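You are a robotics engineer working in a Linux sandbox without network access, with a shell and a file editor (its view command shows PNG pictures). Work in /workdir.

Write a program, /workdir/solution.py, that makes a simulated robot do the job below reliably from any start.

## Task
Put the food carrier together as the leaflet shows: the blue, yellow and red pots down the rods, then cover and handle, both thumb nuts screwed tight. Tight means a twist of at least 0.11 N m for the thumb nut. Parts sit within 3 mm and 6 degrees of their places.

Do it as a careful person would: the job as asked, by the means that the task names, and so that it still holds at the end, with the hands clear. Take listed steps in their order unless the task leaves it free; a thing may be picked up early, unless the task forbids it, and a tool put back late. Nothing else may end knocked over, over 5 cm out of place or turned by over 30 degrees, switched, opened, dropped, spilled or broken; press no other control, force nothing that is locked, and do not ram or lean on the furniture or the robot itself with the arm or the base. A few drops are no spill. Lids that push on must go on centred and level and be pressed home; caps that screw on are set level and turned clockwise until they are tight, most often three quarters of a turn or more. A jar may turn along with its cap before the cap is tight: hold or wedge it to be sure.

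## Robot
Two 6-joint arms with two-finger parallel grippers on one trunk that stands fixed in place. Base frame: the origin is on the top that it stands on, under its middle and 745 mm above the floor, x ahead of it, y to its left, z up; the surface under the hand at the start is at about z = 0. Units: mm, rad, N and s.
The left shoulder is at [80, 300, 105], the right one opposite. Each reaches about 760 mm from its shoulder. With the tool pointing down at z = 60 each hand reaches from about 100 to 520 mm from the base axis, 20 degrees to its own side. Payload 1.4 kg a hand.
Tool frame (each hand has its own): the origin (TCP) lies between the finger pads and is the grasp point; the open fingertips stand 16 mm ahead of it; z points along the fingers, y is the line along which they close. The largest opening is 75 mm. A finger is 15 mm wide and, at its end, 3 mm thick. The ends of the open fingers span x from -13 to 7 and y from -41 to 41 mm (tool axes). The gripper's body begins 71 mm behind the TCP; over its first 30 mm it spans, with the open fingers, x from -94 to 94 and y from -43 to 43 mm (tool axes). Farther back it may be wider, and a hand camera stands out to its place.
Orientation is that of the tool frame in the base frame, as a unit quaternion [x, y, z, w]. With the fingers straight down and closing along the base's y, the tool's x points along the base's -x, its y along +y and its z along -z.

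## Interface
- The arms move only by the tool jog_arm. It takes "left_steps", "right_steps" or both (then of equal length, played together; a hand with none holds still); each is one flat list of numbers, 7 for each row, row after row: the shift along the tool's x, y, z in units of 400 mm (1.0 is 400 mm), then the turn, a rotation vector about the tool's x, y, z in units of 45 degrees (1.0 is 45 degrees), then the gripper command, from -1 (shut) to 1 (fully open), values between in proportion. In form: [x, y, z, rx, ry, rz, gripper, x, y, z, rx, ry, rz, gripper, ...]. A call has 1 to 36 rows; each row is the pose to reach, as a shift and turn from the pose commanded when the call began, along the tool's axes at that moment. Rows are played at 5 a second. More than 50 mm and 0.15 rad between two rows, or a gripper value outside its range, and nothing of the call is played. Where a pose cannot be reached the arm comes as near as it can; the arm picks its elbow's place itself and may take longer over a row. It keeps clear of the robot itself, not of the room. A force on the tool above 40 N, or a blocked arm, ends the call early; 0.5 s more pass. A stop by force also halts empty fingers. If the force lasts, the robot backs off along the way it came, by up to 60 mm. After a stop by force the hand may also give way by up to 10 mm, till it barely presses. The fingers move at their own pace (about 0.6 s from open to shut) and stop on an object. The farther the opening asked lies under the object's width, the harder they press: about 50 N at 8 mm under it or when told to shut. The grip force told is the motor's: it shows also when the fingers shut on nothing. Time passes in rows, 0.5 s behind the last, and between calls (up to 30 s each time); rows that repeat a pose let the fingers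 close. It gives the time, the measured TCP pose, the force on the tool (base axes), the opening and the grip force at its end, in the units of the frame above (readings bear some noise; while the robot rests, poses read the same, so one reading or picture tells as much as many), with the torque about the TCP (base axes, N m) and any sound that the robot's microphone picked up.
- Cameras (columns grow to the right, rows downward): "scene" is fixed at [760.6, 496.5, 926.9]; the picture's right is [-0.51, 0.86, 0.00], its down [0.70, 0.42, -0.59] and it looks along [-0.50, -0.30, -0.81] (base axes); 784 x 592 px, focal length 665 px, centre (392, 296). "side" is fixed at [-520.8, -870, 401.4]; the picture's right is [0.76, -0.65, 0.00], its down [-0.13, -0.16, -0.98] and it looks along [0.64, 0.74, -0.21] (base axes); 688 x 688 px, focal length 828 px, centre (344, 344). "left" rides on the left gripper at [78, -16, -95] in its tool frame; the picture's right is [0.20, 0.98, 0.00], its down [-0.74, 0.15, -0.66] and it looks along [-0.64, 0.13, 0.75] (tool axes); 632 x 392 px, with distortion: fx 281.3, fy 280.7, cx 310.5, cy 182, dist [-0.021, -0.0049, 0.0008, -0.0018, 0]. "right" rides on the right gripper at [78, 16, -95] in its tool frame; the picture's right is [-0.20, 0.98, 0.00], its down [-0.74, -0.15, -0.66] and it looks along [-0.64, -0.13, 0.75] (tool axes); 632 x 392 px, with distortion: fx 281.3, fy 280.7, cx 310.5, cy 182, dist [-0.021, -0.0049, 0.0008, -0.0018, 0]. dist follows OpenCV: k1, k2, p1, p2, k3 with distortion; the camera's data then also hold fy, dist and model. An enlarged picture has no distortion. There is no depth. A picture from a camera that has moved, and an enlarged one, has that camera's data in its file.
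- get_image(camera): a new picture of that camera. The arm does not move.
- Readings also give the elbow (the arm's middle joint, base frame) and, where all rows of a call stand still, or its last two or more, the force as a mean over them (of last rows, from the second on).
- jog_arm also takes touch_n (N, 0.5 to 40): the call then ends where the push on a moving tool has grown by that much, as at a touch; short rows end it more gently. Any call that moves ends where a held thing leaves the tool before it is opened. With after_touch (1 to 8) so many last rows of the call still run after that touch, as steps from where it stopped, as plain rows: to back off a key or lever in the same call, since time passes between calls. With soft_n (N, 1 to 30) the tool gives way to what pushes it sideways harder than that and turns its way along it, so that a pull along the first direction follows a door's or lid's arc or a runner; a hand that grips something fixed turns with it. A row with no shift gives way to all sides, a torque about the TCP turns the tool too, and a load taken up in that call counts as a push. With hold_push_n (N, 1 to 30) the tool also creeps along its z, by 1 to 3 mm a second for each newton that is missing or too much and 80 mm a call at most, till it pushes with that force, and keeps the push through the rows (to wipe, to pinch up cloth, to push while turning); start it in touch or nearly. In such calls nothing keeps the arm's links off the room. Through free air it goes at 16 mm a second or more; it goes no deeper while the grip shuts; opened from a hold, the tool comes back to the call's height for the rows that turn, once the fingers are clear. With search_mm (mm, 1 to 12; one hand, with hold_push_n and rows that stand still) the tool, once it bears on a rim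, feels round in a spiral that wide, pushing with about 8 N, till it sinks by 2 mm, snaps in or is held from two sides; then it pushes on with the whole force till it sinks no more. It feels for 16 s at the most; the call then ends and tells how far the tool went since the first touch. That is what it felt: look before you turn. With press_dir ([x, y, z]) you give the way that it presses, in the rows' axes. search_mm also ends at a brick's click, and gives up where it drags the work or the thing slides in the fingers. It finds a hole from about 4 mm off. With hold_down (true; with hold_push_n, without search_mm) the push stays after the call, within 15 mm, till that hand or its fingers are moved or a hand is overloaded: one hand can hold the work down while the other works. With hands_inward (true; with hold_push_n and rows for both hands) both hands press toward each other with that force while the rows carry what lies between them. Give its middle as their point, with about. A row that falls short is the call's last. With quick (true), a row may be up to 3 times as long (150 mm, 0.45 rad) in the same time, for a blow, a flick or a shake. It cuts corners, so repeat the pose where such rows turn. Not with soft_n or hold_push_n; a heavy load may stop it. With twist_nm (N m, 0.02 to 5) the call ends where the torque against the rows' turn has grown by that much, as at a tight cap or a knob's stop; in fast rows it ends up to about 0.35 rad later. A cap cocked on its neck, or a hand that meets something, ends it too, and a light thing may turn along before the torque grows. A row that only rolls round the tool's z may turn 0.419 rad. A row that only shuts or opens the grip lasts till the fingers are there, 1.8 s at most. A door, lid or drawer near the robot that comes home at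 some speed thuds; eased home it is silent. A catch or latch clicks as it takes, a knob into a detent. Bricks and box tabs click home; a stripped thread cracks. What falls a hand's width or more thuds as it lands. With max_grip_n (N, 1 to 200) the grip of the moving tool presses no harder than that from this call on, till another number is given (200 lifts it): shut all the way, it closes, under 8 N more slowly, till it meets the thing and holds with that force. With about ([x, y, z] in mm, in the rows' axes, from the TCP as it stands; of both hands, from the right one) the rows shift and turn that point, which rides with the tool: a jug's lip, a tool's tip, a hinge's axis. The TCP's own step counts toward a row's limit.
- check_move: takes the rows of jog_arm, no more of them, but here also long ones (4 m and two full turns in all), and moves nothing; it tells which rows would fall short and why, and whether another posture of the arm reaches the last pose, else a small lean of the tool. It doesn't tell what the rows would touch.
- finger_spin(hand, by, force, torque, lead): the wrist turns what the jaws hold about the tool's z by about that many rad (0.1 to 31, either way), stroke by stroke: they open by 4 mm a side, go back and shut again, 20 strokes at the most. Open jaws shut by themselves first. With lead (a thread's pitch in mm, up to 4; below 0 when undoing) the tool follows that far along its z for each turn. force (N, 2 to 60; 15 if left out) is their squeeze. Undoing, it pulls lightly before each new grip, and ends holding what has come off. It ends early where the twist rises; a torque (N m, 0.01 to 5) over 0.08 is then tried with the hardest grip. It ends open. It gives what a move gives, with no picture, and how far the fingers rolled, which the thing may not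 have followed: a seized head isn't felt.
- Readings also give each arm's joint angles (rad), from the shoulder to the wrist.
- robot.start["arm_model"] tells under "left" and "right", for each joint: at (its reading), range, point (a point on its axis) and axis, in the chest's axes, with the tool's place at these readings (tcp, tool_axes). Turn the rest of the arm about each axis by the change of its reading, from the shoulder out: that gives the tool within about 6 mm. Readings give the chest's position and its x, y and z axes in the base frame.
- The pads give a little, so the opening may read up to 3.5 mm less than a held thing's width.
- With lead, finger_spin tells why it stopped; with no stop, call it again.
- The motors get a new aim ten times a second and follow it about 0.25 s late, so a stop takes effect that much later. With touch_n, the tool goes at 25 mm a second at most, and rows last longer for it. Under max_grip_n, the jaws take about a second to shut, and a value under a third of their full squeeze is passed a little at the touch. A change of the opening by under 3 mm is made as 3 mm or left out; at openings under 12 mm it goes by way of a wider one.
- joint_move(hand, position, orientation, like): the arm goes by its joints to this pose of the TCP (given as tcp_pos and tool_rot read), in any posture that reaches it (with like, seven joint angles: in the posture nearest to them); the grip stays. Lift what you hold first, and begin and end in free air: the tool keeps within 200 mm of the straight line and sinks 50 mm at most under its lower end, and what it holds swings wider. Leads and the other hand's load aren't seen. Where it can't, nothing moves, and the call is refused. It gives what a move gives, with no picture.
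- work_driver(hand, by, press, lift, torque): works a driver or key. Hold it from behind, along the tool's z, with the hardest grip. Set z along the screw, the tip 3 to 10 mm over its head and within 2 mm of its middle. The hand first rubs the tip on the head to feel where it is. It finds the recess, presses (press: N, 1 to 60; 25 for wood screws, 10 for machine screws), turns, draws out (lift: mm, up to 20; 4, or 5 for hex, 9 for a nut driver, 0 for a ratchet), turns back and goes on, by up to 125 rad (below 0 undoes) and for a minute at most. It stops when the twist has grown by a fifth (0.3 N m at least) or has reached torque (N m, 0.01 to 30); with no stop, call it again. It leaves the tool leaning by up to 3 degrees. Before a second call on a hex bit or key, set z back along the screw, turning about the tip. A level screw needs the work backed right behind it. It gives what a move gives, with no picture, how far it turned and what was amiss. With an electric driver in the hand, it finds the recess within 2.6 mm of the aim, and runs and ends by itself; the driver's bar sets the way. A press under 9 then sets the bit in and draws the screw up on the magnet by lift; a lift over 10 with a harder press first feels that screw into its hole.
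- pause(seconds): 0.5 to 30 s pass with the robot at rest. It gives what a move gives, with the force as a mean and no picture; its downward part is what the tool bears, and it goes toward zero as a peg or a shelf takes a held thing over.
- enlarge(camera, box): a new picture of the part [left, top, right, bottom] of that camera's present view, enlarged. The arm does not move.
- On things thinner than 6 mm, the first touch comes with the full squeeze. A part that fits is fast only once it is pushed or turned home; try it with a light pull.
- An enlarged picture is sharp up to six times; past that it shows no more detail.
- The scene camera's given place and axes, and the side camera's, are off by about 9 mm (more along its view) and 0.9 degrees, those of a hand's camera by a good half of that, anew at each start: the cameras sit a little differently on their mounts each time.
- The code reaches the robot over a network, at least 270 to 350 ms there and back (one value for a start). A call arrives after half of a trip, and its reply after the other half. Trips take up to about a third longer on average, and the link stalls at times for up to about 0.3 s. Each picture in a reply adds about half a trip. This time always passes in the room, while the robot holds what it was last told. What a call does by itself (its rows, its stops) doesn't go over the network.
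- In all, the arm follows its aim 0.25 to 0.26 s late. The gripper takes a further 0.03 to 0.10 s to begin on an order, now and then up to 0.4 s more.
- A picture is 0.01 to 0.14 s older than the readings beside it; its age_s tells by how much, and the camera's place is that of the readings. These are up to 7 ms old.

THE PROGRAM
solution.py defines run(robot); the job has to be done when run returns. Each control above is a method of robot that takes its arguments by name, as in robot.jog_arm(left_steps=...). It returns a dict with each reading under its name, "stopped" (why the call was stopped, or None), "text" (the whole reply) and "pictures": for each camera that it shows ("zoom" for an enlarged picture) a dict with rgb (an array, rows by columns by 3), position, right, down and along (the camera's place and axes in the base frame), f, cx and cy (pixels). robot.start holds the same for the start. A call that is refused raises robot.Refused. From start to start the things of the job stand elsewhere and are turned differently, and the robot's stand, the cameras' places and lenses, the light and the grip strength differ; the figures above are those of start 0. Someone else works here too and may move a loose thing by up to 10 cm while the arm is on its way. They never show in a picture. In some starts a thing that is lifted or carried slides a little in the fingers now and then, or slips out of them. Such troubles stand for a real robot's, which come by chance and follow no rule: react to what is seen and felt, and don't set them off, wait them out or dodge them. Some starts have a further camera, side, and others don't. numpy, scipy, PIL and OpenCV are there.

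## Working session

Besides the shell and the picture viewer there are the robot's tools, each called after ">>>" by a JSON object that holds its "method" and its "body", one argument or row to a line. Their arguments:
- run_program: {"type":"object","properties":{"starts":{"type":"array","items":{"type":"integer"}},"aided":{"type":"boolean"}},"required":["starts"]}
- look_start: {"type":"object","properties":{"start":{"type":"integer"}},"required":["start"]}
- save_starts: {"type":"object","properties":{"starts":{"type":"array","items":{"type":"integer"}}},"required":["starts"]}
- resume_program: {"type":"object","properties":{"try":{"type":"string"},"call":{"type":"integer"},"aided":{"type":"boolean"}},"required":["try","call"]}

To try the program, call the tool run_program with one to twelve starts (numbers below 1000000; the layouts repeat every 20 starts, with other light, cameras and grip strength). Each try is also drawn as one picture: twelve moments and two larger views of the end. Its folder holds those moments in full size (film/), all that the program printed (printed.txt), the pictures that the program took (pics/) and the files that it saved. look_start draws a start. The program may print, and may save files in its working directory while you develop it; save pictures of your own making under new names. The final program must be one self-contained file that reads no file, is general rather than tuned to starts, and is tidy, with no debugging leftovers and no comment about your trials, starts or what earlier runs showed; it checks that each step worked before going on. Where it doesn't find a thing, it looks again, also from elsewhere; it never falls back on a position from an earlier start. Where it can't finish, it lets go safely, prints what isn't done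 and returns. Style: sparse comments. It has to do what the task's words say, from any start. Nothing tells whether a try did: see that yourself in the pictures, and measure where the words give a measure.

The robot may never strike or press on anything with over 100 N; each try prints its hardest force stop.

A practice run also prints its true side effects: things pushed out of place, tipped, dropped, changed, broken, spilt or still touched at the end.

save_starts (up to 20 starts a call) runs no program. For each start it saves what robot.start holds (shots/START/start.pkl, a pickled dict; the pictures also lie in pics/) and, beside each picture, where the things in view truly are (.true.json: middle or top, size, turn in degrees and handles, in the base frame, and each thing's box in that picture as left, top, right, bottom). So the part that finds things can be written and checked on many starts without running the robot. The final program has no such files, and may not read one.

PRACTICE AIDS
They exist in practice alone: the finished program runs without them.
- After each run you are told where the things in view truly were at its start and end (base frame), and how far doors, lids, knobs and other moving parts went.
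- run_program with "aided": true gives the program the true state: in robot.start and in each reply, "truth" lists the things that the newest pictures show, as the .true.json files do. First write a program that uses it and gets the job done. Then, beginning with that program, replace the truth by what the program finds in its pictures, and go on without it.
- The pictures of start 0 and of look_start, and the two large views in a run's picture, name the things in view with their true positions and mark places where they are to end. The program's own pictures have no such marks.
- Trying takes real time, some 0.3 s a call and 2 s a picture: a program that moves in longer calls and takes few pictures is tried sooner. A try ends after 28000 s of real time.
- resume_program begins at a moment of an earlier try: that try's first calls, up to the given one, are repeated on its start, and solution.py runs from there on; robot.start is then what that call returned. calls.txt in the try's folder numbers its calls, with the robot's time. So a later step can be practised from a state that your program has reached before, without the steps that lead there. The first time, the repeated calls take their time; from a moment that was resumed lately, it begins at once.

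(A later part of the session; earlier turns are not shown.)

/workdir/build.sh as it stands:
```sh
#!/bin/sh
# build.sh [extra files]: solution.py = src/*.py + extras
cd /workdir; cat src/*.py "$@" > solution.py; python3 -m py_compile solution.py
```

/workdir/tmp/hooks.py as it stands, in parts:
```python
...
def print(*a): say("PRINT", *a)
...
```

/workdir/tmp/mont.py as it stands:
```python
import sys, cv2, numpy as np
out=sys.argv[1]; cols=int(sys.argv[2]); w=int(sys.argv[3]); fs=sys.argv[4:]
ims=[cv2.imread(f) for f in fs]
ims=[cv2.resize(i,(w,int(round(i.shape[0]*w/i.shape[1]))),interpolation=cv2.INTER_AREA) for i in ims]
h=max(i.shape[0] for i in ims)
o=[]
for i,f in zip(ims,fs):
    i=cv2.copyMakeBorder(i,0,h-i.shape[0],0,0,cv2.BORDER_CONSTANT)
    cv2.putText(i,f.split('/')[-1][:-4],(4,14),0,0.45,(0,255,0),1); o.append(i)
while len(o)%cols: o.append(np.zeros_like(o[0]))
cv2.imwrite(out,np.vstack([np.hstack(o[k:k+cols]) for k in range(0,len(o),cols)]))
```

>>> {"method": "run_program", "body": {
  "starts": [320,321,322,323,325,327,329,331,335,336,338],
  "aided": true
}}

```text
start 320: the program ran to its end; ended at 509 s after 273 calls; force stops 0; side effects: none; picture: runs/044_start320/film.png
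truly, at the start (base frame, mm): carrier frame middle [389.0, 76.0, 76.0], turned 127.0 degrees; blue enamel pot middle [320.0, -133.0, 27.0], turned 0.0 degrees; yellow enamel pot middle [308.0, 550.0, 27.0], turned 0.0 degrees; red enamel pot middle [307.0, 400.0, 27.0], turned 0.0 degrees; enamel cover middle [320.0, -283.0, 20.0], turned 0.0 degrees; carrying handle middle [442.0, 475.0, 32.0], turned -90.0 degrees; thumb nut middle [452.0, -148.0, 13.0], turned -90.0 degrees; thumb nut middle [452.0, -228.0, 13.0], turned -90.0 degrees; cover tray middle [355.0, -208.0, 6.0], turned -90.0 degrees; pot tray middle [342.0, 475.0, 6.0], turned -90.0 degrees; food carrier leaflet middle [605.0, 127.0, 133.0], turned -90.0 degrees; pane tray middle [200.0, -203.0, -149.0], turned -90.0 degrees
truly, at the end (base frame, mm): carrier frame middle [389.0, 76.0, 76.0], turned 127.0 degrees; blue enamel pot middle [390.0, 75.0, 28.0], turned -53.0 degrees; yellow enamel pot middle [389.0, 75.0, 68.0], turned -52.0 degrees; red enamel pot middle [389.0, 75.0, 108.0], turned -52.0 degrees; enamel cover middle [389.0, 77.0, 138.0], turned 128.0 degrees; carrying handle middle [389.0, 76.0, 164.0], turned 127.0 degrees; thumb nut middle [452.0, -148.0, 13.0], turned -90.0 degrees; thumb nut middle [452.0, -228.0, 13.0], turned -90.0 degrees; pot tray middle [342.0, 475.0, 6.0], turned -90.0 degrees; cover tray middle [355.0, -208.0, 6.0], turned -90.0 degrees; balcony door left sash middle [289.0, 741.0, 362.0], slid to 0.0 (shut 0.0, open 600.0); food carrier leaflet middle [605.0, 127.0, 133.0], turned -90.0 degrees; pane tray middle [200.0, -203.0, -149.0], turned -90.0 degrees
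truly, parts that move: balcony door left sash slides from 0 (shut) to 600 (open) mm: 0 at the start, 0 to 0 on the way, 0 at the end

start 321: the program ran to its end; ended at 495 s after 257 calls; force stops 0; side effects: none; picture: runs/044_start321/film.png
truly, at the start (base frame, mm): carrier frame middle [389.0, 165.0, 76.0], turned -72.0 degrees; blue enamel pot middle [320.0, -83.0, 27.0], turned 0.0 degrees; yellow enamel pot middle [305.0, 605.0, 27.0], turned 2.0 degrees; red enamel pot middle [310.0, 455.0, 27.0], turned 2.0 degrees; enamel cover middle [320.0, -233.0, 20.0], turned 0.0 degrees; carrying handle middle [443.0, 535.0, 32.0], turned -88.0 degrees; thumb nut middle [452.0, -98.0, 13.0], turned -90.0 degrees; thumb nut middle [452.0, -178.0, 13.0], turned -90.0 degrees; cover tray middle [355.0, -158.0, 6.0], turned -90.0 degrees; food carrier leaflet middle [609.0, 262.0, 133.0], turned -91.0 degrees; pot tray middle [343.0, 532.0, 6.0], turned -88.0 degrees; pane tray middle [200.0, -153.0, -149.0], turned -90.0 degrees
truly, at the end (base frame, mm): carrier frame middle [389.0, 165.0, 76.0], turned -72.0 degrees; blue enamel pot middle [390.0, 166.0, 28.0], turned -71.0 degrees; yellow enamel pot middle [390.0, 164.0, 68.0], turned -71.0 degrees; red enamel pot middle [389.0, 165.0, 108.0], turned -71.0 degrees; enamel cover middle [390.0, 165.0, 138.0], turned 108.0 degrees; carrying handle middle [389.0, 166.0, 164.0], turned -71.0 degrees; thumb nut middle [452.0, -98.0, 13.0], turned -90.0 degrees; thumb nut middle [452.0, -178.0, 13.0], turned -90.0 degrees; pot tray middle [343.0, 532.0, 6.0], turned -88.0 degrees; cover tray middle [355.0, -158.0, 6.0], turned -90.0 degrees; food carrier leaflet middle [609.0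, 262.0, 133.0], turned -91.0 degrees; balcony door left sash middle [289.0, 791.0, 362.0], slid to 0.0 (shut 0.0, open 600.0)
truly, parts that move: balcony door left sash slides from 0 (shut) to 600 (open) mm: 0 at the start, 0 to 0 on the way, 0 at the end

start 322: the program ran to its end; ended at 529 s after 299 calls; force stops 0; side effects: none; picture: runs/044_start322/film.png
truly, at the start (base frame, mm): carrier frame middle [389.0, 120.0, 76.0], turned -177.0 degrees; blue enamel pot middle [317.0, -117.0, 27.0], turned 1.0 degrees; yellow enamel pot middle [308.0, 553.0, 27.0], turned 2.0 degrees; red enamel pot middle [313.0, 403.0, 27.0], turned 2.0 degrees; enamel cover middle [319.0, -267.0, 20.0], turned 1.0 degrees; carrying handle middle [445.0, 482.0, 32.0], turned -88.0 degrees; thumb nut middle [449.0, -130.0, 13.0], turned -89.0 degrees; thumb nut middle [450.0, -210.0, 13.0], turned -89.0 degrees; cover tray middle [353.0, -192.0, 6.0], turned -89.0 degrees; pot tray middle [345.0, 479.0, 6.0], turned -88.0 degrees; grooved pillar middle [296.0, -313.0, -110.0], turned -90.0 degrees; food carrier leaflet middle [611.0, 113.0, 133.0], turned -90.0 degrees; grooved pillar middle [232.0, -313.0, -110.0], turned -90.0 degrees; folded teal t-shirt middle [506.0, -198.0, -127.0], turned -89.0 degrees; folded teal t-shirt middle [505.0, -206.0, -148.0], turned -91.0 degrees; linen tray middle [505.0, -203.0, -157.0], turned -90.0 degrees
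truly, at the end (base frame, mm): carrier frame middle [389.0, 120.0, 76.0], turned -177.0 degrees; blue enamel pot middle [390.0, 120.0, 28.0], turned 3.0 degrees; yellow enamel pot middle [389.0, 120.0, 68.0], turned 2.0 degrees; red enamel pot middle [390.0, 120.0, 108.0], turned 3.0 degrees; enamel cover middle [390.0, 120.0, 138.0], turned 3.0 degrees; carrying handle middle [389.0, 120.0, 164.0], turned -177.0 degrees; thumb nut middle [449.0, -130.0, 13.0], turned -89.0 degrees; thumb nut middle [450.0, -210.0, 13.0], turned -89.0 degrees; pot tray middle [345.0, 479.0, 6.0], turned -88.0 degrees; cover tray middle [353.0, -192.0, 6.0], turned -89.0 degrees; grooved pillar middle [296.0, -313.0, -110.0], turned -90.0 degrees; grooved pillar middle [232.0, -313.0, -110.0], turned -90.0 degrees; balcony door left sash middle [289.0, 741.0, 362.0], slid to 0.0 (shut 0.0, open 600.0); food carrier leaflet middle [611.0, 113.0, 133.0], turned -90.0 degrees
truly, parts that move: balcony door left sash slides from 0 (shut) to 600 (open) mm: 0 at the start, 0 to 0 on the way, 0 at the end; brown carton front bottom flap turns from 90 (shut) to 0 (open) degrees: 0 at the start, 0 to 0 on the way, 0 at the end

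start 323: the program ran to its end; ended at 668 s after 353 calls; force stops 0; side effects: none; picture: runs/044_start323/film.png
truly, at the start (base frame, mm): carrier frame middle [400.0, 175.0, 76.0], turned 80.0 degrees; blue enamel pot middle [320.0, -133.0, 27.0], turned 0.0 degrees; yellow enamel pot middle [320.0, 537.0, 27.0], turned 0.0 degrees; red enamel pot middle [320.0, 387.0, 27.0], turned 0.0 degrees; enamel cover middle [320.0, -283.0, 20.0], turned 0.0 degrees; carrying handle middle [455.0, 462.0, 32.0], turned -90.0 degrees; thumb nut middle [452.0, -148.0, 13.0], turned -90.0 degrees; thumb nut middle [452.0, -228.0, 13.0], turned -90.0 degrees; cover tray middle [355.0, -208.0, 6.0], turned -90.0 degrees; pot tray middle [355.0, 462.0, 6.0], turned -90.0 degrees; grooved pillar middle [296.0, -313.0, -110.0], turned -90.0 degrees; food carrier leaflet middle [605.0, 127.0, 133.0], turned -90.0 degrees; grooved pillar middle [232.0, -313.0, -110.0], turned -90.0 degrees; folded teal t-shirt middle [505.0, -206.0, -148.0], turned -91.0 degrees; linen tray middle [505.0, -203.0, -157.0], turned -90.0 degrees; grooved pillar middle [168.0, -313.0, -110.0], turned -90.0 degrees
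truly, at the end (base frame, mm): carrier frame middle [400.0, 175.0, 76.0], turned 80.0 degrees; blue enamel pot middle [400.0, 174.0, 28.0], turned 80.0 degrees; yellow enamel pot middle [400.0, 174.0, 68.0], turned -100.0 degrees; red enamel pot middle [400.0, 173.0, 108.0], turned -100.0 degrees; enamel cover middle [400.0, 174.0, 138.0], turned 80.0 degrees; carrying handle middle [400.0, 175.0, 164.0], turned -100.0 degrees; thumb nut middle [452.0, -148.0, 13.0], turned -90.0 degrees; thumb nut middle [452.0, -228.0, 13.0], turned -90.0 degrees; pot tray middle [355.0, 462.0, 6.0], turned -90.0 degrees; cover tray middle [355.0, -208.0, 6.0], turned -90.0 degrees; grooved pillar middle [296.0, -313.0, -110.0], turned -90.0 degrees; grooved pillar middle [232.0, -313.0, -110.0], turned -90.0 degrees; grooved pillar middle [168.0, -313.0, -110.0], turned -90.0 degrees; balcony door left sash middle [289.0, 741.0, 362.0], slid to 0.0 (shut 0.0, open 600.0); food carrier leaflet middle [605.0, 127.0, 133.0], turned -90.0 degrees
truly, parts that move: balcony door left sash slides from 0 (shut) to 600 (open) mm: 0 at the start, 0 to 0 on the way, 0 at the end

start 325: the program ran to its end; ended at 584 s after 336 calls; force stops 0; side effects: none; picture: runs/044_start325/film.png
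truly, at the start (base frame, mm): carrier frame middle [385.0, 116.0, 76.0], turned 9.0 degrees; blue enamel pot middle [320.0, -133.0, 27.0], turned 0.0 degrees; yellow enamel pot middle [310.0, 545.0, 27.0], turned -2.0 degrees; red enamel pot middle [279.0, 397.0, 27.0], turned -173.0 degrees; enamel cover middle [320.0, -283.0, 20.0], turned 0.0 degrees; carrying handle middle [442.0, 465.0, 32.0], turned -92.0 degrees; thumb nut middle [452.0, -148.0, 13.0], turned -90.0 degrees; thumb nut middle [452.0, -228.0, 13.0], turned -90.0 degrees; cover tray middle [355.0, -208.0, 6.0], turned -90.0 degrees; pot tray middle [342.0, 469.0, 6.0], turned -92.0 degrees; food carrier leaflet middle [605.0, 127.0, 133.0], turned -90.0 degrees
truly, at the end (base frame, mm): carrier frame middle [385.0, 117.0, 76.0], turned 9.0 degrees; blue enamel pot middle [385.0, 116.0, 28.0], turned 8.0 degrees; yellow enamel pot middle [386.0, 116.0, 68.0], turned 8.0 degrees; red enamel pot middle [386.0, 117.0, 108.0], turned -172.0 degrees; enamel cover middle [385.0, 117.0, 138.0], turned 8.0 degrees; carrying handle middle [386.0, 117.0, 164.0], turned -172.0 degrees; thumb nut middle [452.0, -148.0, 13.0], turned -90.0 degrees; thumb nut middle [452.0, -228.0, 13.0], turned -90.0 degrees; pot tray middle [342.0, 469.0, 6.0], turned -92.0 degrees; cover tray middle [355.0, -208.0, 6.0], turned -90.0 degrees; balcony door left sash middle [289.0, 741.0, 362.0], slid to 0.0 (shut 0.0, open 600.0); food carrier leaflet middle [605.0, 127.0, 133.0], turned -90.0 degrees
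truly, parts that move: balcony door left sash slides from 0 (shut) to 600 (open) mm: 0 at the start, 0 to 0 on the way, 0 at the end

start 327: the program ran to its end; ended at 611 s after 332 calls; force stops 0; side effects: none; picture: runs/044_start327/film.png
truly, at the start (base frame, mm): carrier frame middle [376.0, 119.0, 76.0], turned -85.0 degrees; blue enamel pot middle [320.0, -133.0, 27.0], turned 0.0 degrees; yellow enamel pot middle [307.0, 571.0, 27.0], turned -1.0 degrees; red enamel pot middle [263.0, 413.0, 27.0], turned 171.0 degrees; enamel cover middle [320.0, -283.0, 20.0], turned 0.0 degrees; carrying handle middle [442.0, 495.0, 32.0], turned -91.0 degrees; thumb nut middle [452.0, -148.0, 13.0], turned -90.0 degrees; thumb nut middle [452.0, -228.0, 13.0], turned -90.0 degrees; cover tray middle [355.0, -208.0, 6.0], turned -90.0 degrees; pot tray middle [342.0, 496.0, 6.0], turned -91.0 degrees; grooved pillar middle [296.0, -313.0, -110.0], turned -90.0 degrees; food carrier leaflet middle [609.0, 135.0, 133.0], turned -90.0 degrees; grooved pillar middle [232.0, -313.0, -110.0], turned -90.0 degrees; folded teal t-shirt middle [505.0, -206.0, -148.0], turned -91.0 degrees; linen tray middle [505.0, -203.0, -157.0], turned -90.0 degrees; grooved pillar middle [168.0, -313.0, -110.0], turned -90.0 degrees
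truly, at the end (base frame, mm): carrier frame middle [376.0, 119.0, 76.0], turned -85.0 degrees; blue enamel pot middle [376.0, 119.0, 28.0], turned 94.0 degrees; yellow enamel pot middle [377.0, 119.0, 68.0], turned -85.0 degrees; red enamel pot middle [377.0, 119.0, 108.0], turned 95.0 degrees; enamel cover middle [377.0, 119.0, 138.0], turned 95.0 degrees; carrying handle middle [376.0, 118.0, 164.0], turned -85.0 degrees; thumb nut middle [452.0, -148.0, 13.0], turned -90.0 degrees; thumb nut middle [452.0, -228.0, 13.0], turned -90.0 degrees; pot tray middle [342.0, 496.0, 6.0], turned -91.0 degrees; cover tray middle [355.0, -208.0, 6.0], turned -90.0 degrees; grooved pillar middle [296.0, -313.0, -110.0], turned -90.0 degrees; grooved pillar middle [232.0, -313.0, -110.0], turned -90.0 degrees; grooved pillar middle [168.0, -313.0, -110.0], turned -90.0 degrees; balcony door left sash middle [289.0, 741.0, 362.0], slid to 0.0 (shut 0.0, open 600.0); grooved pillar middle [104.0, -313.0, -110.0], turned -90.0 degrees; food carrier leaflet middle [609.0, 135.0, 133.0], turned -90.0 degrees
truly, parts that move: balcony door left sash slides from 0 (shut) to 600 (open) mm: 0 at the start, 0 to 0 on the way, 0 at the end

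start 329: the program ran to its end; ended at 576 s after 308 calls; force stops 0; side effects: none; picture: runs/044_start329/film.png
truly, at the start (base frame, mm): carrier frame middle [391.0, 64.0, 76.0], turned 125.0 degrees; blue enamel pot middle [320.0, -183.0, 27.0], turned 0.0 degrees; yellow enamel pot middle [320.0, 487.0, 27.0], turned 0.0 degrees; red enamel pot middle [305.0, 322.0, 27.0], turned 166.0 degrees; enamel cover middle [320.0, -333.0, 20.0], turned 0.0 degrees; carrying handle middle [455.0, 412.0, 32.0], turned -90.0 degrees; thumb nut middle [452.0, -198.0, 13.0], turned -90.0 degrees; thumb nut middle [452.0, -278.0, 13.0], turned -90.0 degrees; cover tray middle [355.0, -258.0, 6.0], turned -90.0 degrees; pot tray middle [355.0, 412.0, 6.0], turned -90.0 degrees; food carrier leaflet middle [605.0, 77.0, 133.0], turned -90.0 degrees
truly, at the end (base frame, mm): carrier frame middle [391.0, 64.0, 76.0], turned 125.0 degrees; blue enamel pot middle [391.0, 64.0, 28.0], turned -54.0 degrees; yellow enamel pot middle [390.0, 64.0, 68.0], turned -54.0 degrees; red enamel pot middle [391.0, 63.0, 108.0], turned 125.0 degrees; enamel cover middle [392.0, 65.0, 138.0], turned 125.0 degrees; carrying handle middle [390.0, 64.0, 164.0], turned 125.0 degrees; thumb nut middle [452.0, -198.0, 13.0], turned -90.0 degrees; thumb nut middle [452.0, -278.0, 13.0], turned -90.0 degrees; pot tray middle [355.0, 412.0, 6.0], turned -90.0 degrees; cover tray middle [355.0, -258.0, 6.0], turned -90.0 degrees; balcony door left sash middle [289.0, 691.0, 362.0], slid to 0.0 (shut 0.0, open 600.0)
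truly, parts that move: balcony door left sash slides from 0 (shut) to 600 (open) mm: 0 at the start, 0 to 0 on the way, 0 at the end

start 331: the program ran to its end; ended at 1217 s after 641 calls; force stops 0; side effects: none; picture: runs/044_start331/film.png
truly, at the start (base frame, mm): carrier frame middle [396.0, 168.0, 76.0], turned 112.0 degrees; blue enamel pot middle [320.0, -133.0, 27.0], turned 0.0 degrees; yellow enamel pot middle [320.0, 537.0, 27.0], turned 0.0 degrees; red enamel pot middle [320.0, 387.0, 27.0], turned 0.0 degrees; enamel cover middle [320.0, -283.0, 20.0], turned 0.0 degrees; carrying handle middle [455.0, 462.0, 32.0], turned -90.0 degrees; thumb nut middle [452.0, -148.0, 13.0], turned -90.0 degrees; thumb nut middle [452.0, -228.0, 13.0], turned -90.0 degrees; cover tray middle [355.0, -208.0, 6.0], turned -90.0 degrees; pot tray middle [355.0, 462.0, 6.0], turned -90.0 degrees; grooved pillar middle [296.0, -313.0, -110.0], turned -90.0 degrees; food carrier leaflet middle [608.0, 133.0, 133.0], turned -89.0 degrees; grooved pillar middle [232.0, -313.0, -110.0], turned -90.0 degrees; folded teal t-shirt middle [505.0, -206.0, -148.0], turned -91.0 degrees; linen tray middle [505.0, -203.0, -157.0], turned -90.0 degrees; grooved pillar middle [168.0, -313.0, -110.0], turned -90.0 degrees
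truly, at the end (base frame, mm): carrier frame middle [396.0, 168.0, 76.0], turned 111.0 degrees; blue enamel pot middle [396.0, 167.0, 28.0], turned -69.0 degrees; yellow enamel pot middle [396.0, 167.0, 68.0], turned -68.0 degrees; red enamel pot middle [396.0, 167.0, 108.0], turned -68.0 degrees; enamel cover middle [397.0, 167.0, 138.0], turned 112.0 degrees; carrying handle middle [357.0, 82.0, 29.0], turned 179.0 degrees; thumb nut middle [452.0, -148.0, 13.0], turned -90.0 degrees; thumb nut middle [452.0, -228.0, 13.0], turned -90.0 degrees; cover tray middle [355.0, -208.0, 6.0], turned -90.0 degrees; grooved pillar middle [296.0, -313.0, -110.0], turned -90.0 degrees; pot tray middle [355.0, 462.0, 6.0], turned -90.0 degrees; grooved pillar middle [232.0, -313.0, -110.0], turned -90.0 degrees; folded teal t-shirt middle [505.0, -206.0, -148.0], turned -91.0 degrees; linen tray middle [505.0, -203.0, -157.0], turned -90.0 degrees; grooved pillar middle [168.0, -313.0, -110.0], turned -90.0 degrees; balcony door left sash middle [289.0, 741.0, 362.0], slid to 0.0 (shut 0.0, open 600.0)
truly, parts that move: balcony door left sash slides from 0 (shut) to 600 (open) mm: 0 at the start, 0 to 0 on the way, 0 at the end

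start 335: the program ran to its end; ended at 552 s after 306 calls; force stops 0; side effects: none; picture: runs/044_start335/film.png
truly, at the start (base frame, mm): carrier frame middle [382.0, 63.0, 76.0], turned 109.0 degrees; blue enamel pot middle [320.0, -183.0, 27.0], turned 0.0 degrees; yellow enamel pot middle [312.0, 516.0, 27.0], turned -2.0 degrees; red enamel pot middle [308.0, 366.0, 27.0], turned -2.0 degrees; enamel cover middle [320.0, -333.0, 20.0], turned 0.0 degrees; carrying handle middle [445.0, 437.0, 32.0], turned -92.0 degrees; thumb nut middle [452.0, -198.0, 13.0], turned -90.0 degrees; thumb nut middle [452.0, -278.0, 13.0], turned -90.0 degrees; cover tray middle [355.0, -258.0, 6.0], turned -90.0 degrees; pot tray middle [345.0, 440.0, 6.0], turned -92.0 degrees; food carrier leaflet middle [609.0, 160.0, 133.0], turned -90.0 degrees
truly, at the end (base frame, mm): carrier frame middle [382.0, 63.0, 76.0], turned 109.0 degrees; blue enamel pot middle [383.0, 62.0, 28.0], turned -71.0 degrees; yellow enamel pot middle [383.0, 63.0, 68.0], turned -71.0 degrees; red enamel pot middle [383.0, 62.0, 108.0], turned -72.0 degrees; enamel cover middle [383.0, 64.0, 138.0], turned 109.0 degrees; carrying handle middle [383.0, 62.0, 164.0], turned 109.0 degrees; thumb nut middle [452.0, -198.0, 13.0], turned -90.0 degrees; thumb nut middle [452.0, -278.0, 13.0], turned -90.0 degrees; pot tray middle [345.0, 440.0, 6.0], turned -92.0 degrees; cover tray middle [355.0, -258.0, 6.0], turned -90.0 degrees; balcony door left sash middle [289.0, 691.0, 362.0], slid to 0.0 (shut 0.0, open 600.0); food carrier leaflet middle [609.0, 160.0, 133.0], turned -90.0 degrees
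truly, parts that move: balcony door left sash slides from 0 (shut) to 600 (open) mm: 0 at the start, 0 to 0 on the way, 0 at the end

start 336: the program ran to its end; ended at 588 s after 330 calls; force stops 0; side effects: none; picture: runs/044_start336/film.png
truly, at the start (base frame, mm): carrier frame middle [387.0, 164.0, 76.0], turned -74.0 degrees; blue enamel pot middle [320.0, -133.0, 27.0], turned 0.0 degrees; yellow enamel pot middle [320.0, 537.0, 27.0], turned 0.0 degrees; red enamel pot middle [320.0, 387.0, 27.0], turned 0.0 degrees; enamel cover middle [320.0, -283.0, 20.0], turned 0.0 degrees; carrying handle middle [455.0, 462.0, 32.0], turned -90.0 degrees; thumb nut middle [452.0, -148.0, 13.0], turned -90.0 degrees; thumb nut middle [452.0, -228.0, 13.0], turned -90.0 degrees; cover tray middle [355.0, -208.0, 6.0], turned -90.0 degrees; pot tray middle [355.0, 462.0, 6.0], turned -90.0 degrees; grooved pillar middle [296.0, -313.0, -110.0], turned -90.0 degrees; food carrier leaflet middle [607.0, 121.0, 133.0], turned -89.0 degrees; grooved pillar middle [232.0, -313.0, -110.0], turned -90.0 degrees; folded teal t-shirt middle [506.0, -198.0, -127.0], turned -89.0 degrees; folded teal t-shirt middle [505.0, -206.0, -148.0], turned -91.0 degrees; linen tray middle [505.0, -203.0, -157.0], turned -90.0 degrees
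truly, at the end (base frame, mm): carrier frame middle [387.0, 164.0, 76.0], turned -74.0 degrees; blue enamel pot middle [386.0, 164.0, 28.0], turned -74.0 degrees; yellow enamel pot middle [387.0, 164.0, 68.0], turned -74.0 degrees; red enamel pot middle [387.0, 163.0, 108.0], turned -74.0 degrees; enamel cover middle [387.0, 164.0, 138.0], turned 106.0 degrees; carrying handle middle [386.0, 165.0, 164.0], turned 106.0 degrees; thumb nut middle [452.0, -148.0, 13.0], turned -90.0 degrees; thumb nut middle [452.0, -228.0, 13.0], turned -90.0 degrees; pot tray middle [355.0, 462.0, 6.0], turned -90.0 degrees; cover tray middle [355.0, -208.0, 6.0], turned -90.0 degrees; grooved pillar middle [296.0, -313.0, -110.0], turned -90.0 degrees; grooved pillar middle [232.0, -313.0, -110.0], turned -90.0 degrees; grooved pillar middle [168.0, -313.0, -110.0], turned -90.0 degrees; balcony door left sash middle [289.0, 741.0, 362.0], slid to 0.0 (shut 0.0, open 600.0); grooved pillar middle [104.0, -313.0, -110.0], turned -90.0 degrees; food carrier leaflet middle [607.0, 121.0, 133.0], turned -89.0 degrees
truly, parts that move: balcony door left sash slides from 0 (shut) to 600 (open) mm: 0 at the start, 0 to 0 on the way, 0 at the end

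start 338: the program ran to its end; ended at 544 s after 311 calls; force stops 0; side effects: none; picture: runs/044_start338/film.png
truly, at the start (base frame, mm): carrier frame middle [376.0, 121.0, 76.0], turned -73.0 degrees; blue enamel pot middle [317.0, -146.0, 27.0], turned 0.0 degrees; yellow enamel pot middle [320.0, 537.0, 27.0], turned 0.0 degrees; red enamel pot middle [320.0, 387.0, 27.0], turned 0.0 degrees; enamel cover middle [317.0, -296.0, 20.0], turned 0.0 degrees; carrying handle middle [455.0, 462.0, 32.0], turned -90.0 degrees; thumb nut middle [449.0, -161.0, 13.0], turned -90.0 degrees; thumb nut middle [449.0, -241.0, 13.0], turned -90.0 degrees; cover tray middle [352.0, -221.0, 6.0], turned -90.0 degrees; pot tray middle [355.0, 462.0, 6.0], turned -90.0 degrees; grooved pillar middle [296.0, -313.0, -110.0], turned -90.0 degrees; food carrier leaflet middle [605.0, 127.0, 133.0], turned -90.0 degrees; grooved pillar middle [232.0, -313.0, -110.0], turned -90.0 degrees; folded teal t-shirt middle [506.0, -198.0, -127.0], turned -89.0 degrees; folded teal t-shirt middle [505.0, -206.0, -148.0], turned -91.0 degrees; linen tray middle [505.0, -203.0, -157.0], turned -90.0 degrees
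truly, at the end (base frame, mm): carrier frame middle [376.0, 121.0, 76.0], turned -73.0 degrees; blue enamel pot middle [377.0, 120.0, 28.0], turned -73.0 degrees; yellow enamel pot middle [377.0, 120.0, 68.0], turned -73.0 degrees; red enamel pot middle [378.0, 120.0, 108.0], turned -73.0 degrees; enamel cover middle [377.0, 121.0, 138.0], turned 107.0 degrees; carrying handle middle [378.0, 120.0, 164.0], turned 107.0 degrees; thumb nut middle [449.0, -161.0, 13.0], turned -90.0 degrees; thumb nut middle [449.0, -241.0, 13.0], turned -90.0 degrees; pot tray middle [355.0, 462.0, 6.0], turned -90.0 degrees; cover tray middle [352.0, -221.0, 6.0], turned -90.0 degrees; grooved pillar middle [296.0, -313.0, -110.0], turned -90.0 degrees; grooved pillar middle [232.0, -313.0, -110.0], turned -90.0 degrees; grooved pillar middle [168.0, -313.0, -110.0], turned -90.0 degrees; balcony door left sash middle [289.0, 741.0, 362.0], slid to 0.0 (shut 0.0, open 600.0); grooved pillar middle [104.0, -313.0, -110.0], turned -90.0 degrees; green glass pane middle [140.0, -218.0, -113.0], turned -90.0 degrees
truly, parts that move: balcony door left sash slides from 0 (shut) to 600 (open) mm: 0 at the start, 0 to 0 on the way, 0 at the end
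```

```bash
cd /workdir && ./build.sh && cp solution.py tmp/solution_v11.py; for s in 320 321 322 323 325 327 329 335 336 338; do echo "$s: $(awk '/CHECKPOINT cover/{f=1} f' runs/044_start$s/log.txt | grep -E "PRINT|LEAN|SABOT" | cut -d' ' -f1- | sed -E 's/^ *[0-9]+ c[0-9]+ //; s/\(.*//; s/The food carrier.*/done/' | tr '\n' '|')"; done; awk '/CHECKPOINT cover/{f=1} f' runs/044_start331/log.txt | grep -E "PRINT|SABOT|LEAN|STEP|TAKE|held|SETTLED|STAYED|TROUBLE|CRASH|found|!!|Error|SURVEY" | cut -c1-230 | head -40; rm -f tmp/a.png; python3 tmp/mont.py tmp/a.png 2 640 $(ls runs/044_start331/film/* | sed -n '8p;12p')
```

```text
320: SABOTAGE drop -1.0 |PRINT handle: sabotage|LEAN 0 handle rods|PRINT done|
321: SABOTAGE drop -1.0 |PRINT handle: sabotage|LEAN 81 handle rods|PRINT done|
322: SABOTAGE drop -1.0 |PRINT handle: sabotage|LEAN 7 handle rods|PRINT done|
323: SABOTAGE drop 0.65 |PRINT handle: sabotage|PRINT handle: it is no longer where it was|PRINT handle: cannot get a close look at the handle|LEAN 90 handle rods|PRINT done|
325: SABOTAGE drop -1.0 |PRINT handle: sabotage|LEAN 85 handle rods|PRINT done|
327: SABOTAGE drop -1.0 |PRINT handle: sabotage|PRINT handle: cannot get a close look at the handle|PRINT handle: cannot get a close look at the handle|LEAN 89 handle rods|PRINT done|
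329: SABOTAGE drop 1.0 |PRINT handle: sabotage|LEAN 5 handle rods|PRINT done|
335: SABOTAGE drop -1.0 |PRINT handle: sabotage|LEAN 1 handle rods|PRINT done|
336: SABOTAGE drop -1.0 |PRINT handle: sabotage|LEAN 6 handle rods|PRINT done|
338: SABOTAGE drop -1.0 |PRINT handle: sabotage|LEAN 1 handle rods|PRINT done|
  427 c246 STEP handle (456.6 462.2 5.1 yaw 89.9 tilt 0.0) [-1, 0, 1] -1 left pitch 40 0.2s
  440 c250 STEP handle (456.6 462.9 4.7 yaw 89.9 tilt 0.0) [-1, 0, 1] -1 left pitch 40 0.2s
  440 c250 TAKE handle left (456.6 462.9 4.7 yaw 89.9 tilt 0.0) TRUE [455.0, 462.0, 32.0] yaw -90.0 tilt 0 err [ 1.5  0.9 -0.3]
  463 c262 held 16.9 [ 0.2 -0.3  0.2] [-0.1 -0.2  0.1]
  481 c266 SABOTAGE drop 0.65 (358.5 71.2 40.6 yaw 0.3 tilt 37.0)
  485 c268 PRINT handle: sabotage
  485 c268 TROUBLE at thread < mount < repeated
  490 c271 SURVEY ['handle']
  774 c407 found handle (659.0 -338.2 12.7 yaw 90.2 tilt 91.4) nan TRUE [357.0, 82.0, 29.0] yaw 179.0 tilt 38 err [ 329.  -420.1  -16.9]
  774 c407 STEP handle (659.0 -338.2 12.7 yaw 90.2 tilt 91.4) [-1, 0, 1] none 0.0s
  782 c413 SURVEY ['handle']
 1125 c592 PRINT handle: cannot find the handle
 1125 c592 TROUBLE at survey < inspect < fetch < mount < repeated
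 1129 c593 SURVEY ['handle']
 1213 c641 CRASH Traceback (most recent call last):
    if STATE["calls"] > 640: raise RuntimeError("test too long")
RuntimeError: test too long
```

View /workdir/tmp/a.png

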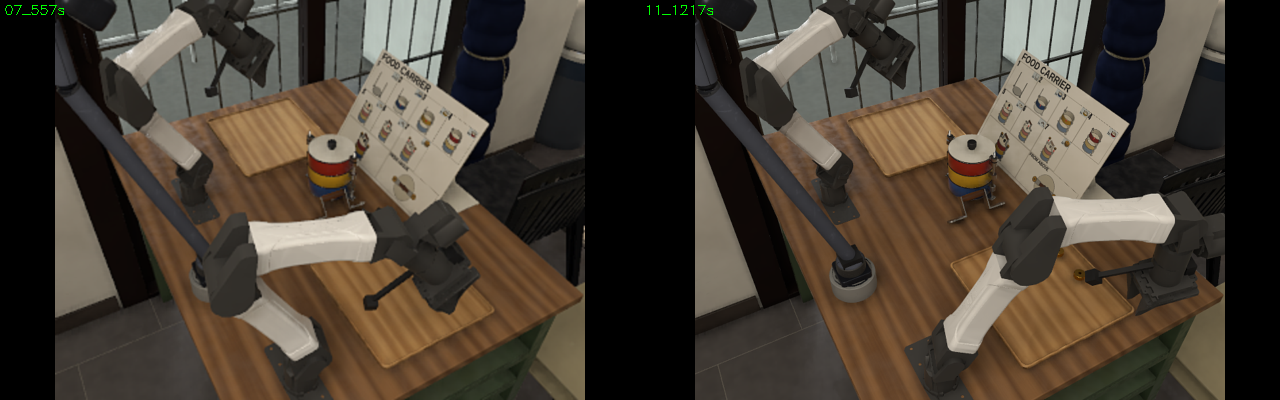

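```bash
cd /workdir && cmp solution.py tmp/solution_v11.py && echo same && wc -l solution.py && python3 -c "import ast;ast.parse(open('solution.py').read())" && grep -n "truth\|open(\|np.save\|imwrite\|pickle" solution.py | head; ls; ls tries 2>/dev/null | tail -5
```

```text
same
2167 solution.py
__pycache__
build.sh
old
pics
runs
shots
solution.py
src
start0
tmp
```

```bash
cd /workdir; ls -lt --time-style=full-iso runs | head -8; ls -l --time-style=full-iso runs/$(ls -t runs | head -1) | head -20; nproc
```

```text
total 3888
drwxr-xr-x 4 agent agent  12288 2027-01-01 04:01:29.196741819 +0000 044_start331
drwxr-xr-x 4 agent agent  12288 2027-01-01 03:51:13.528719317 +0000 044_start323
drwxr-xr-x 4 agent agent  12288 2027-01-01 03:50:01.920716700 +0000 044_start327
drwxr-xr-x 4 agent agent  12288 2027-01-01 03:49:54.016716411 +0000 044_start336
drwxr-xr-x 4 agent agent  12288 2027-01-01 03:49:48.568716212 +0000 044_start325
drwxr-xr-x 4 agent agent  12288 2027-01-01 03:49:22.032715242 +0000 044_start329
drwxr-xr-x 4 agent agent  12288 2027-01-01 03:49:09.864714797 +0000 044_start338
total 12632
-rw-r--r-- 1 agent agent   12786 1970-01-01 00:00:00.000000000 +0000 calls.txt
-rw-r--r-- 1 agent agent   98363 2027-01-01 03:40:39.750739196 +0000 cp_blue.pkl
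-rw-r--r-- 1 agent agent   98402 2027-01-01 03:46:21.442248179 +0000 cp_cover.pkl
-rw-r--r-- 1 agent agent   99826 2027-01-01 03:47:19.259504763 +0000 cp_rec271.pkl
-rw-r--r-- 1 agent agent   95841 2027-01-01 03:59:07.079534054 +0000 cp_rec593.pkl
-rw-r--r-- 1 agent agent   98830 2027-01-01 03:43:40.652702765 +0000 cp_red.pkl
-rw-r--r-- 1 agent agent   98383 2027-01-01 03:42:10.127722479 +0000 cp_yellow.pkl
drwxr-xr-x 2 agent agent    4096 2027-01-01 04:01:29.008741812 +0000 film
-rw-r--r-- 1 agent agent 1418747 1970-01-01 00:00:00.000000000 +0000 film.png
-rw-r--r-- 1 agent agent   65819 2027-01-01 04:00:59.356740728 +0000 log.txt
-rw-r--r-- 1 agent agent   48707 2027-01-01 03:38:00.224690322 +0000 o000.jpg
-rw-r--r-- 1 agent agent   51452 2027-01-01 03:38:02.232690396 +0000 o001.jpg
-rw-r--r-- 1 agent agent   60148 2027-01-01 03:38:03.768690452 +0000 o002.jpg
-rw-r--r-- 1 agent agent   58235 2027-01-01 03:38:05.908690530 +0000 o003.jpg
-rw-r--r-- 1 agent agent   63738 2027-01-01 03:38:08.268690616 +0000 o004.jpg
-rw-r--r-- 1 agent agent   64152 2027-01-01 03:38:10.816690709 +0000 o005.jpg
-rw-r--r-- 1 agent agent   68312 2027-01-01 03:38:19.488691026 +0000 o006.jpg
-rw-r--r-- 1 agent agent   24375 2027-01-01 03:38:33.679343580 +0000 o007.jpg
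-rw-r--r-- 1 agent agent   30472 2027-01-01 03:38:36.234054018 +0000 o008.jpg
2
```

```bash
cd /workdir && for r in 029 030 031 032 033 041 042 043 044; do python3 - <<EOF
import glob,os,time
ds=sorted(glob.glob('runs/${r}_start*'))
ends=[];starts=[]
for d in ds:
    ts=[os.path.getmtime(os.path.join(d,f)) for f in os.listdir(d)]+[os.path.getmtime(d)]
    ts=[t for t in ts if t>1e9]
    if ts: starts.append(min(ts)); ends.append(max(ts))
f=lambda t:time.strftime('%d %H:%M',time.gmtime(t))
print('${r}',len(ds),f(min(starts)),sorted(f(e)[3:] for e in ends))
EOF
done; ls -l --time-style=full-iso tmp/solution_042.py tmp/solution_v11.py
```

```text
029 12 31 03:49 ['03:49', '04:21', '04:35', '04:45', '04:45', '04:48', '04:50', '04:50', '04:51', '04:54', '04:55', '05:02']
030 12 31 07:16 ['07:21', '07:31', '08:12', '08:12', '08:13', '08:13', '08:13', '08:15', '08:16', '08:19', '08:21', '08:21']
031 12 31 08:27 ['09:15', '09:20', '09:22', '09:27', '09:28', '09:30', '09:33', '09:34', '09:39', '09:40', '09:44', '09:45']
032 12 31 13:24 ['14:35', '14:41', '14:42', '14:44', '14:46', '14:50', '14:51', '14:53', '14:54', '14:56', '14:58', '15:02']
033 12 31 17:12 ['17:49', '18:13', '18:14', '18:16', '18:16', '18:19', '18:19', '18:19', '18:19', '18:21', '18:25', '18:32']
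041 7 31 22:42 ['23:00', '23:01', '23:04', '23:04', '23:05', '23:06', '23:07']
042 12 01 01:32 ['02:28', '02:29', '02:39', '02:40', '02:41', '02:44', '02:47', '02:49', '02:52', '02:55', '02:59', '03:00']
043 10 01 03:07 ['03:17', '03:18', '03:19', '03:19', '03:20', '03:21', '03:21', '03:22', '03:23', '03:30']
044 11 01 03:37 ['03:47', '03:47', '03:48', '03:48', '03:49', '03:49', '03:49', '03:49', '03:50', '03:51', '04:01']
-rw-r--r-- 1 agent agent 96137 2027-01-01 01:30:53.217508769 +0000 tmp/solution_042.py
-rw-r--r-- 1 agent agent 96684 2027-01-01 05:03:03.407658081 +0000 tmp/solution_v11.py
```

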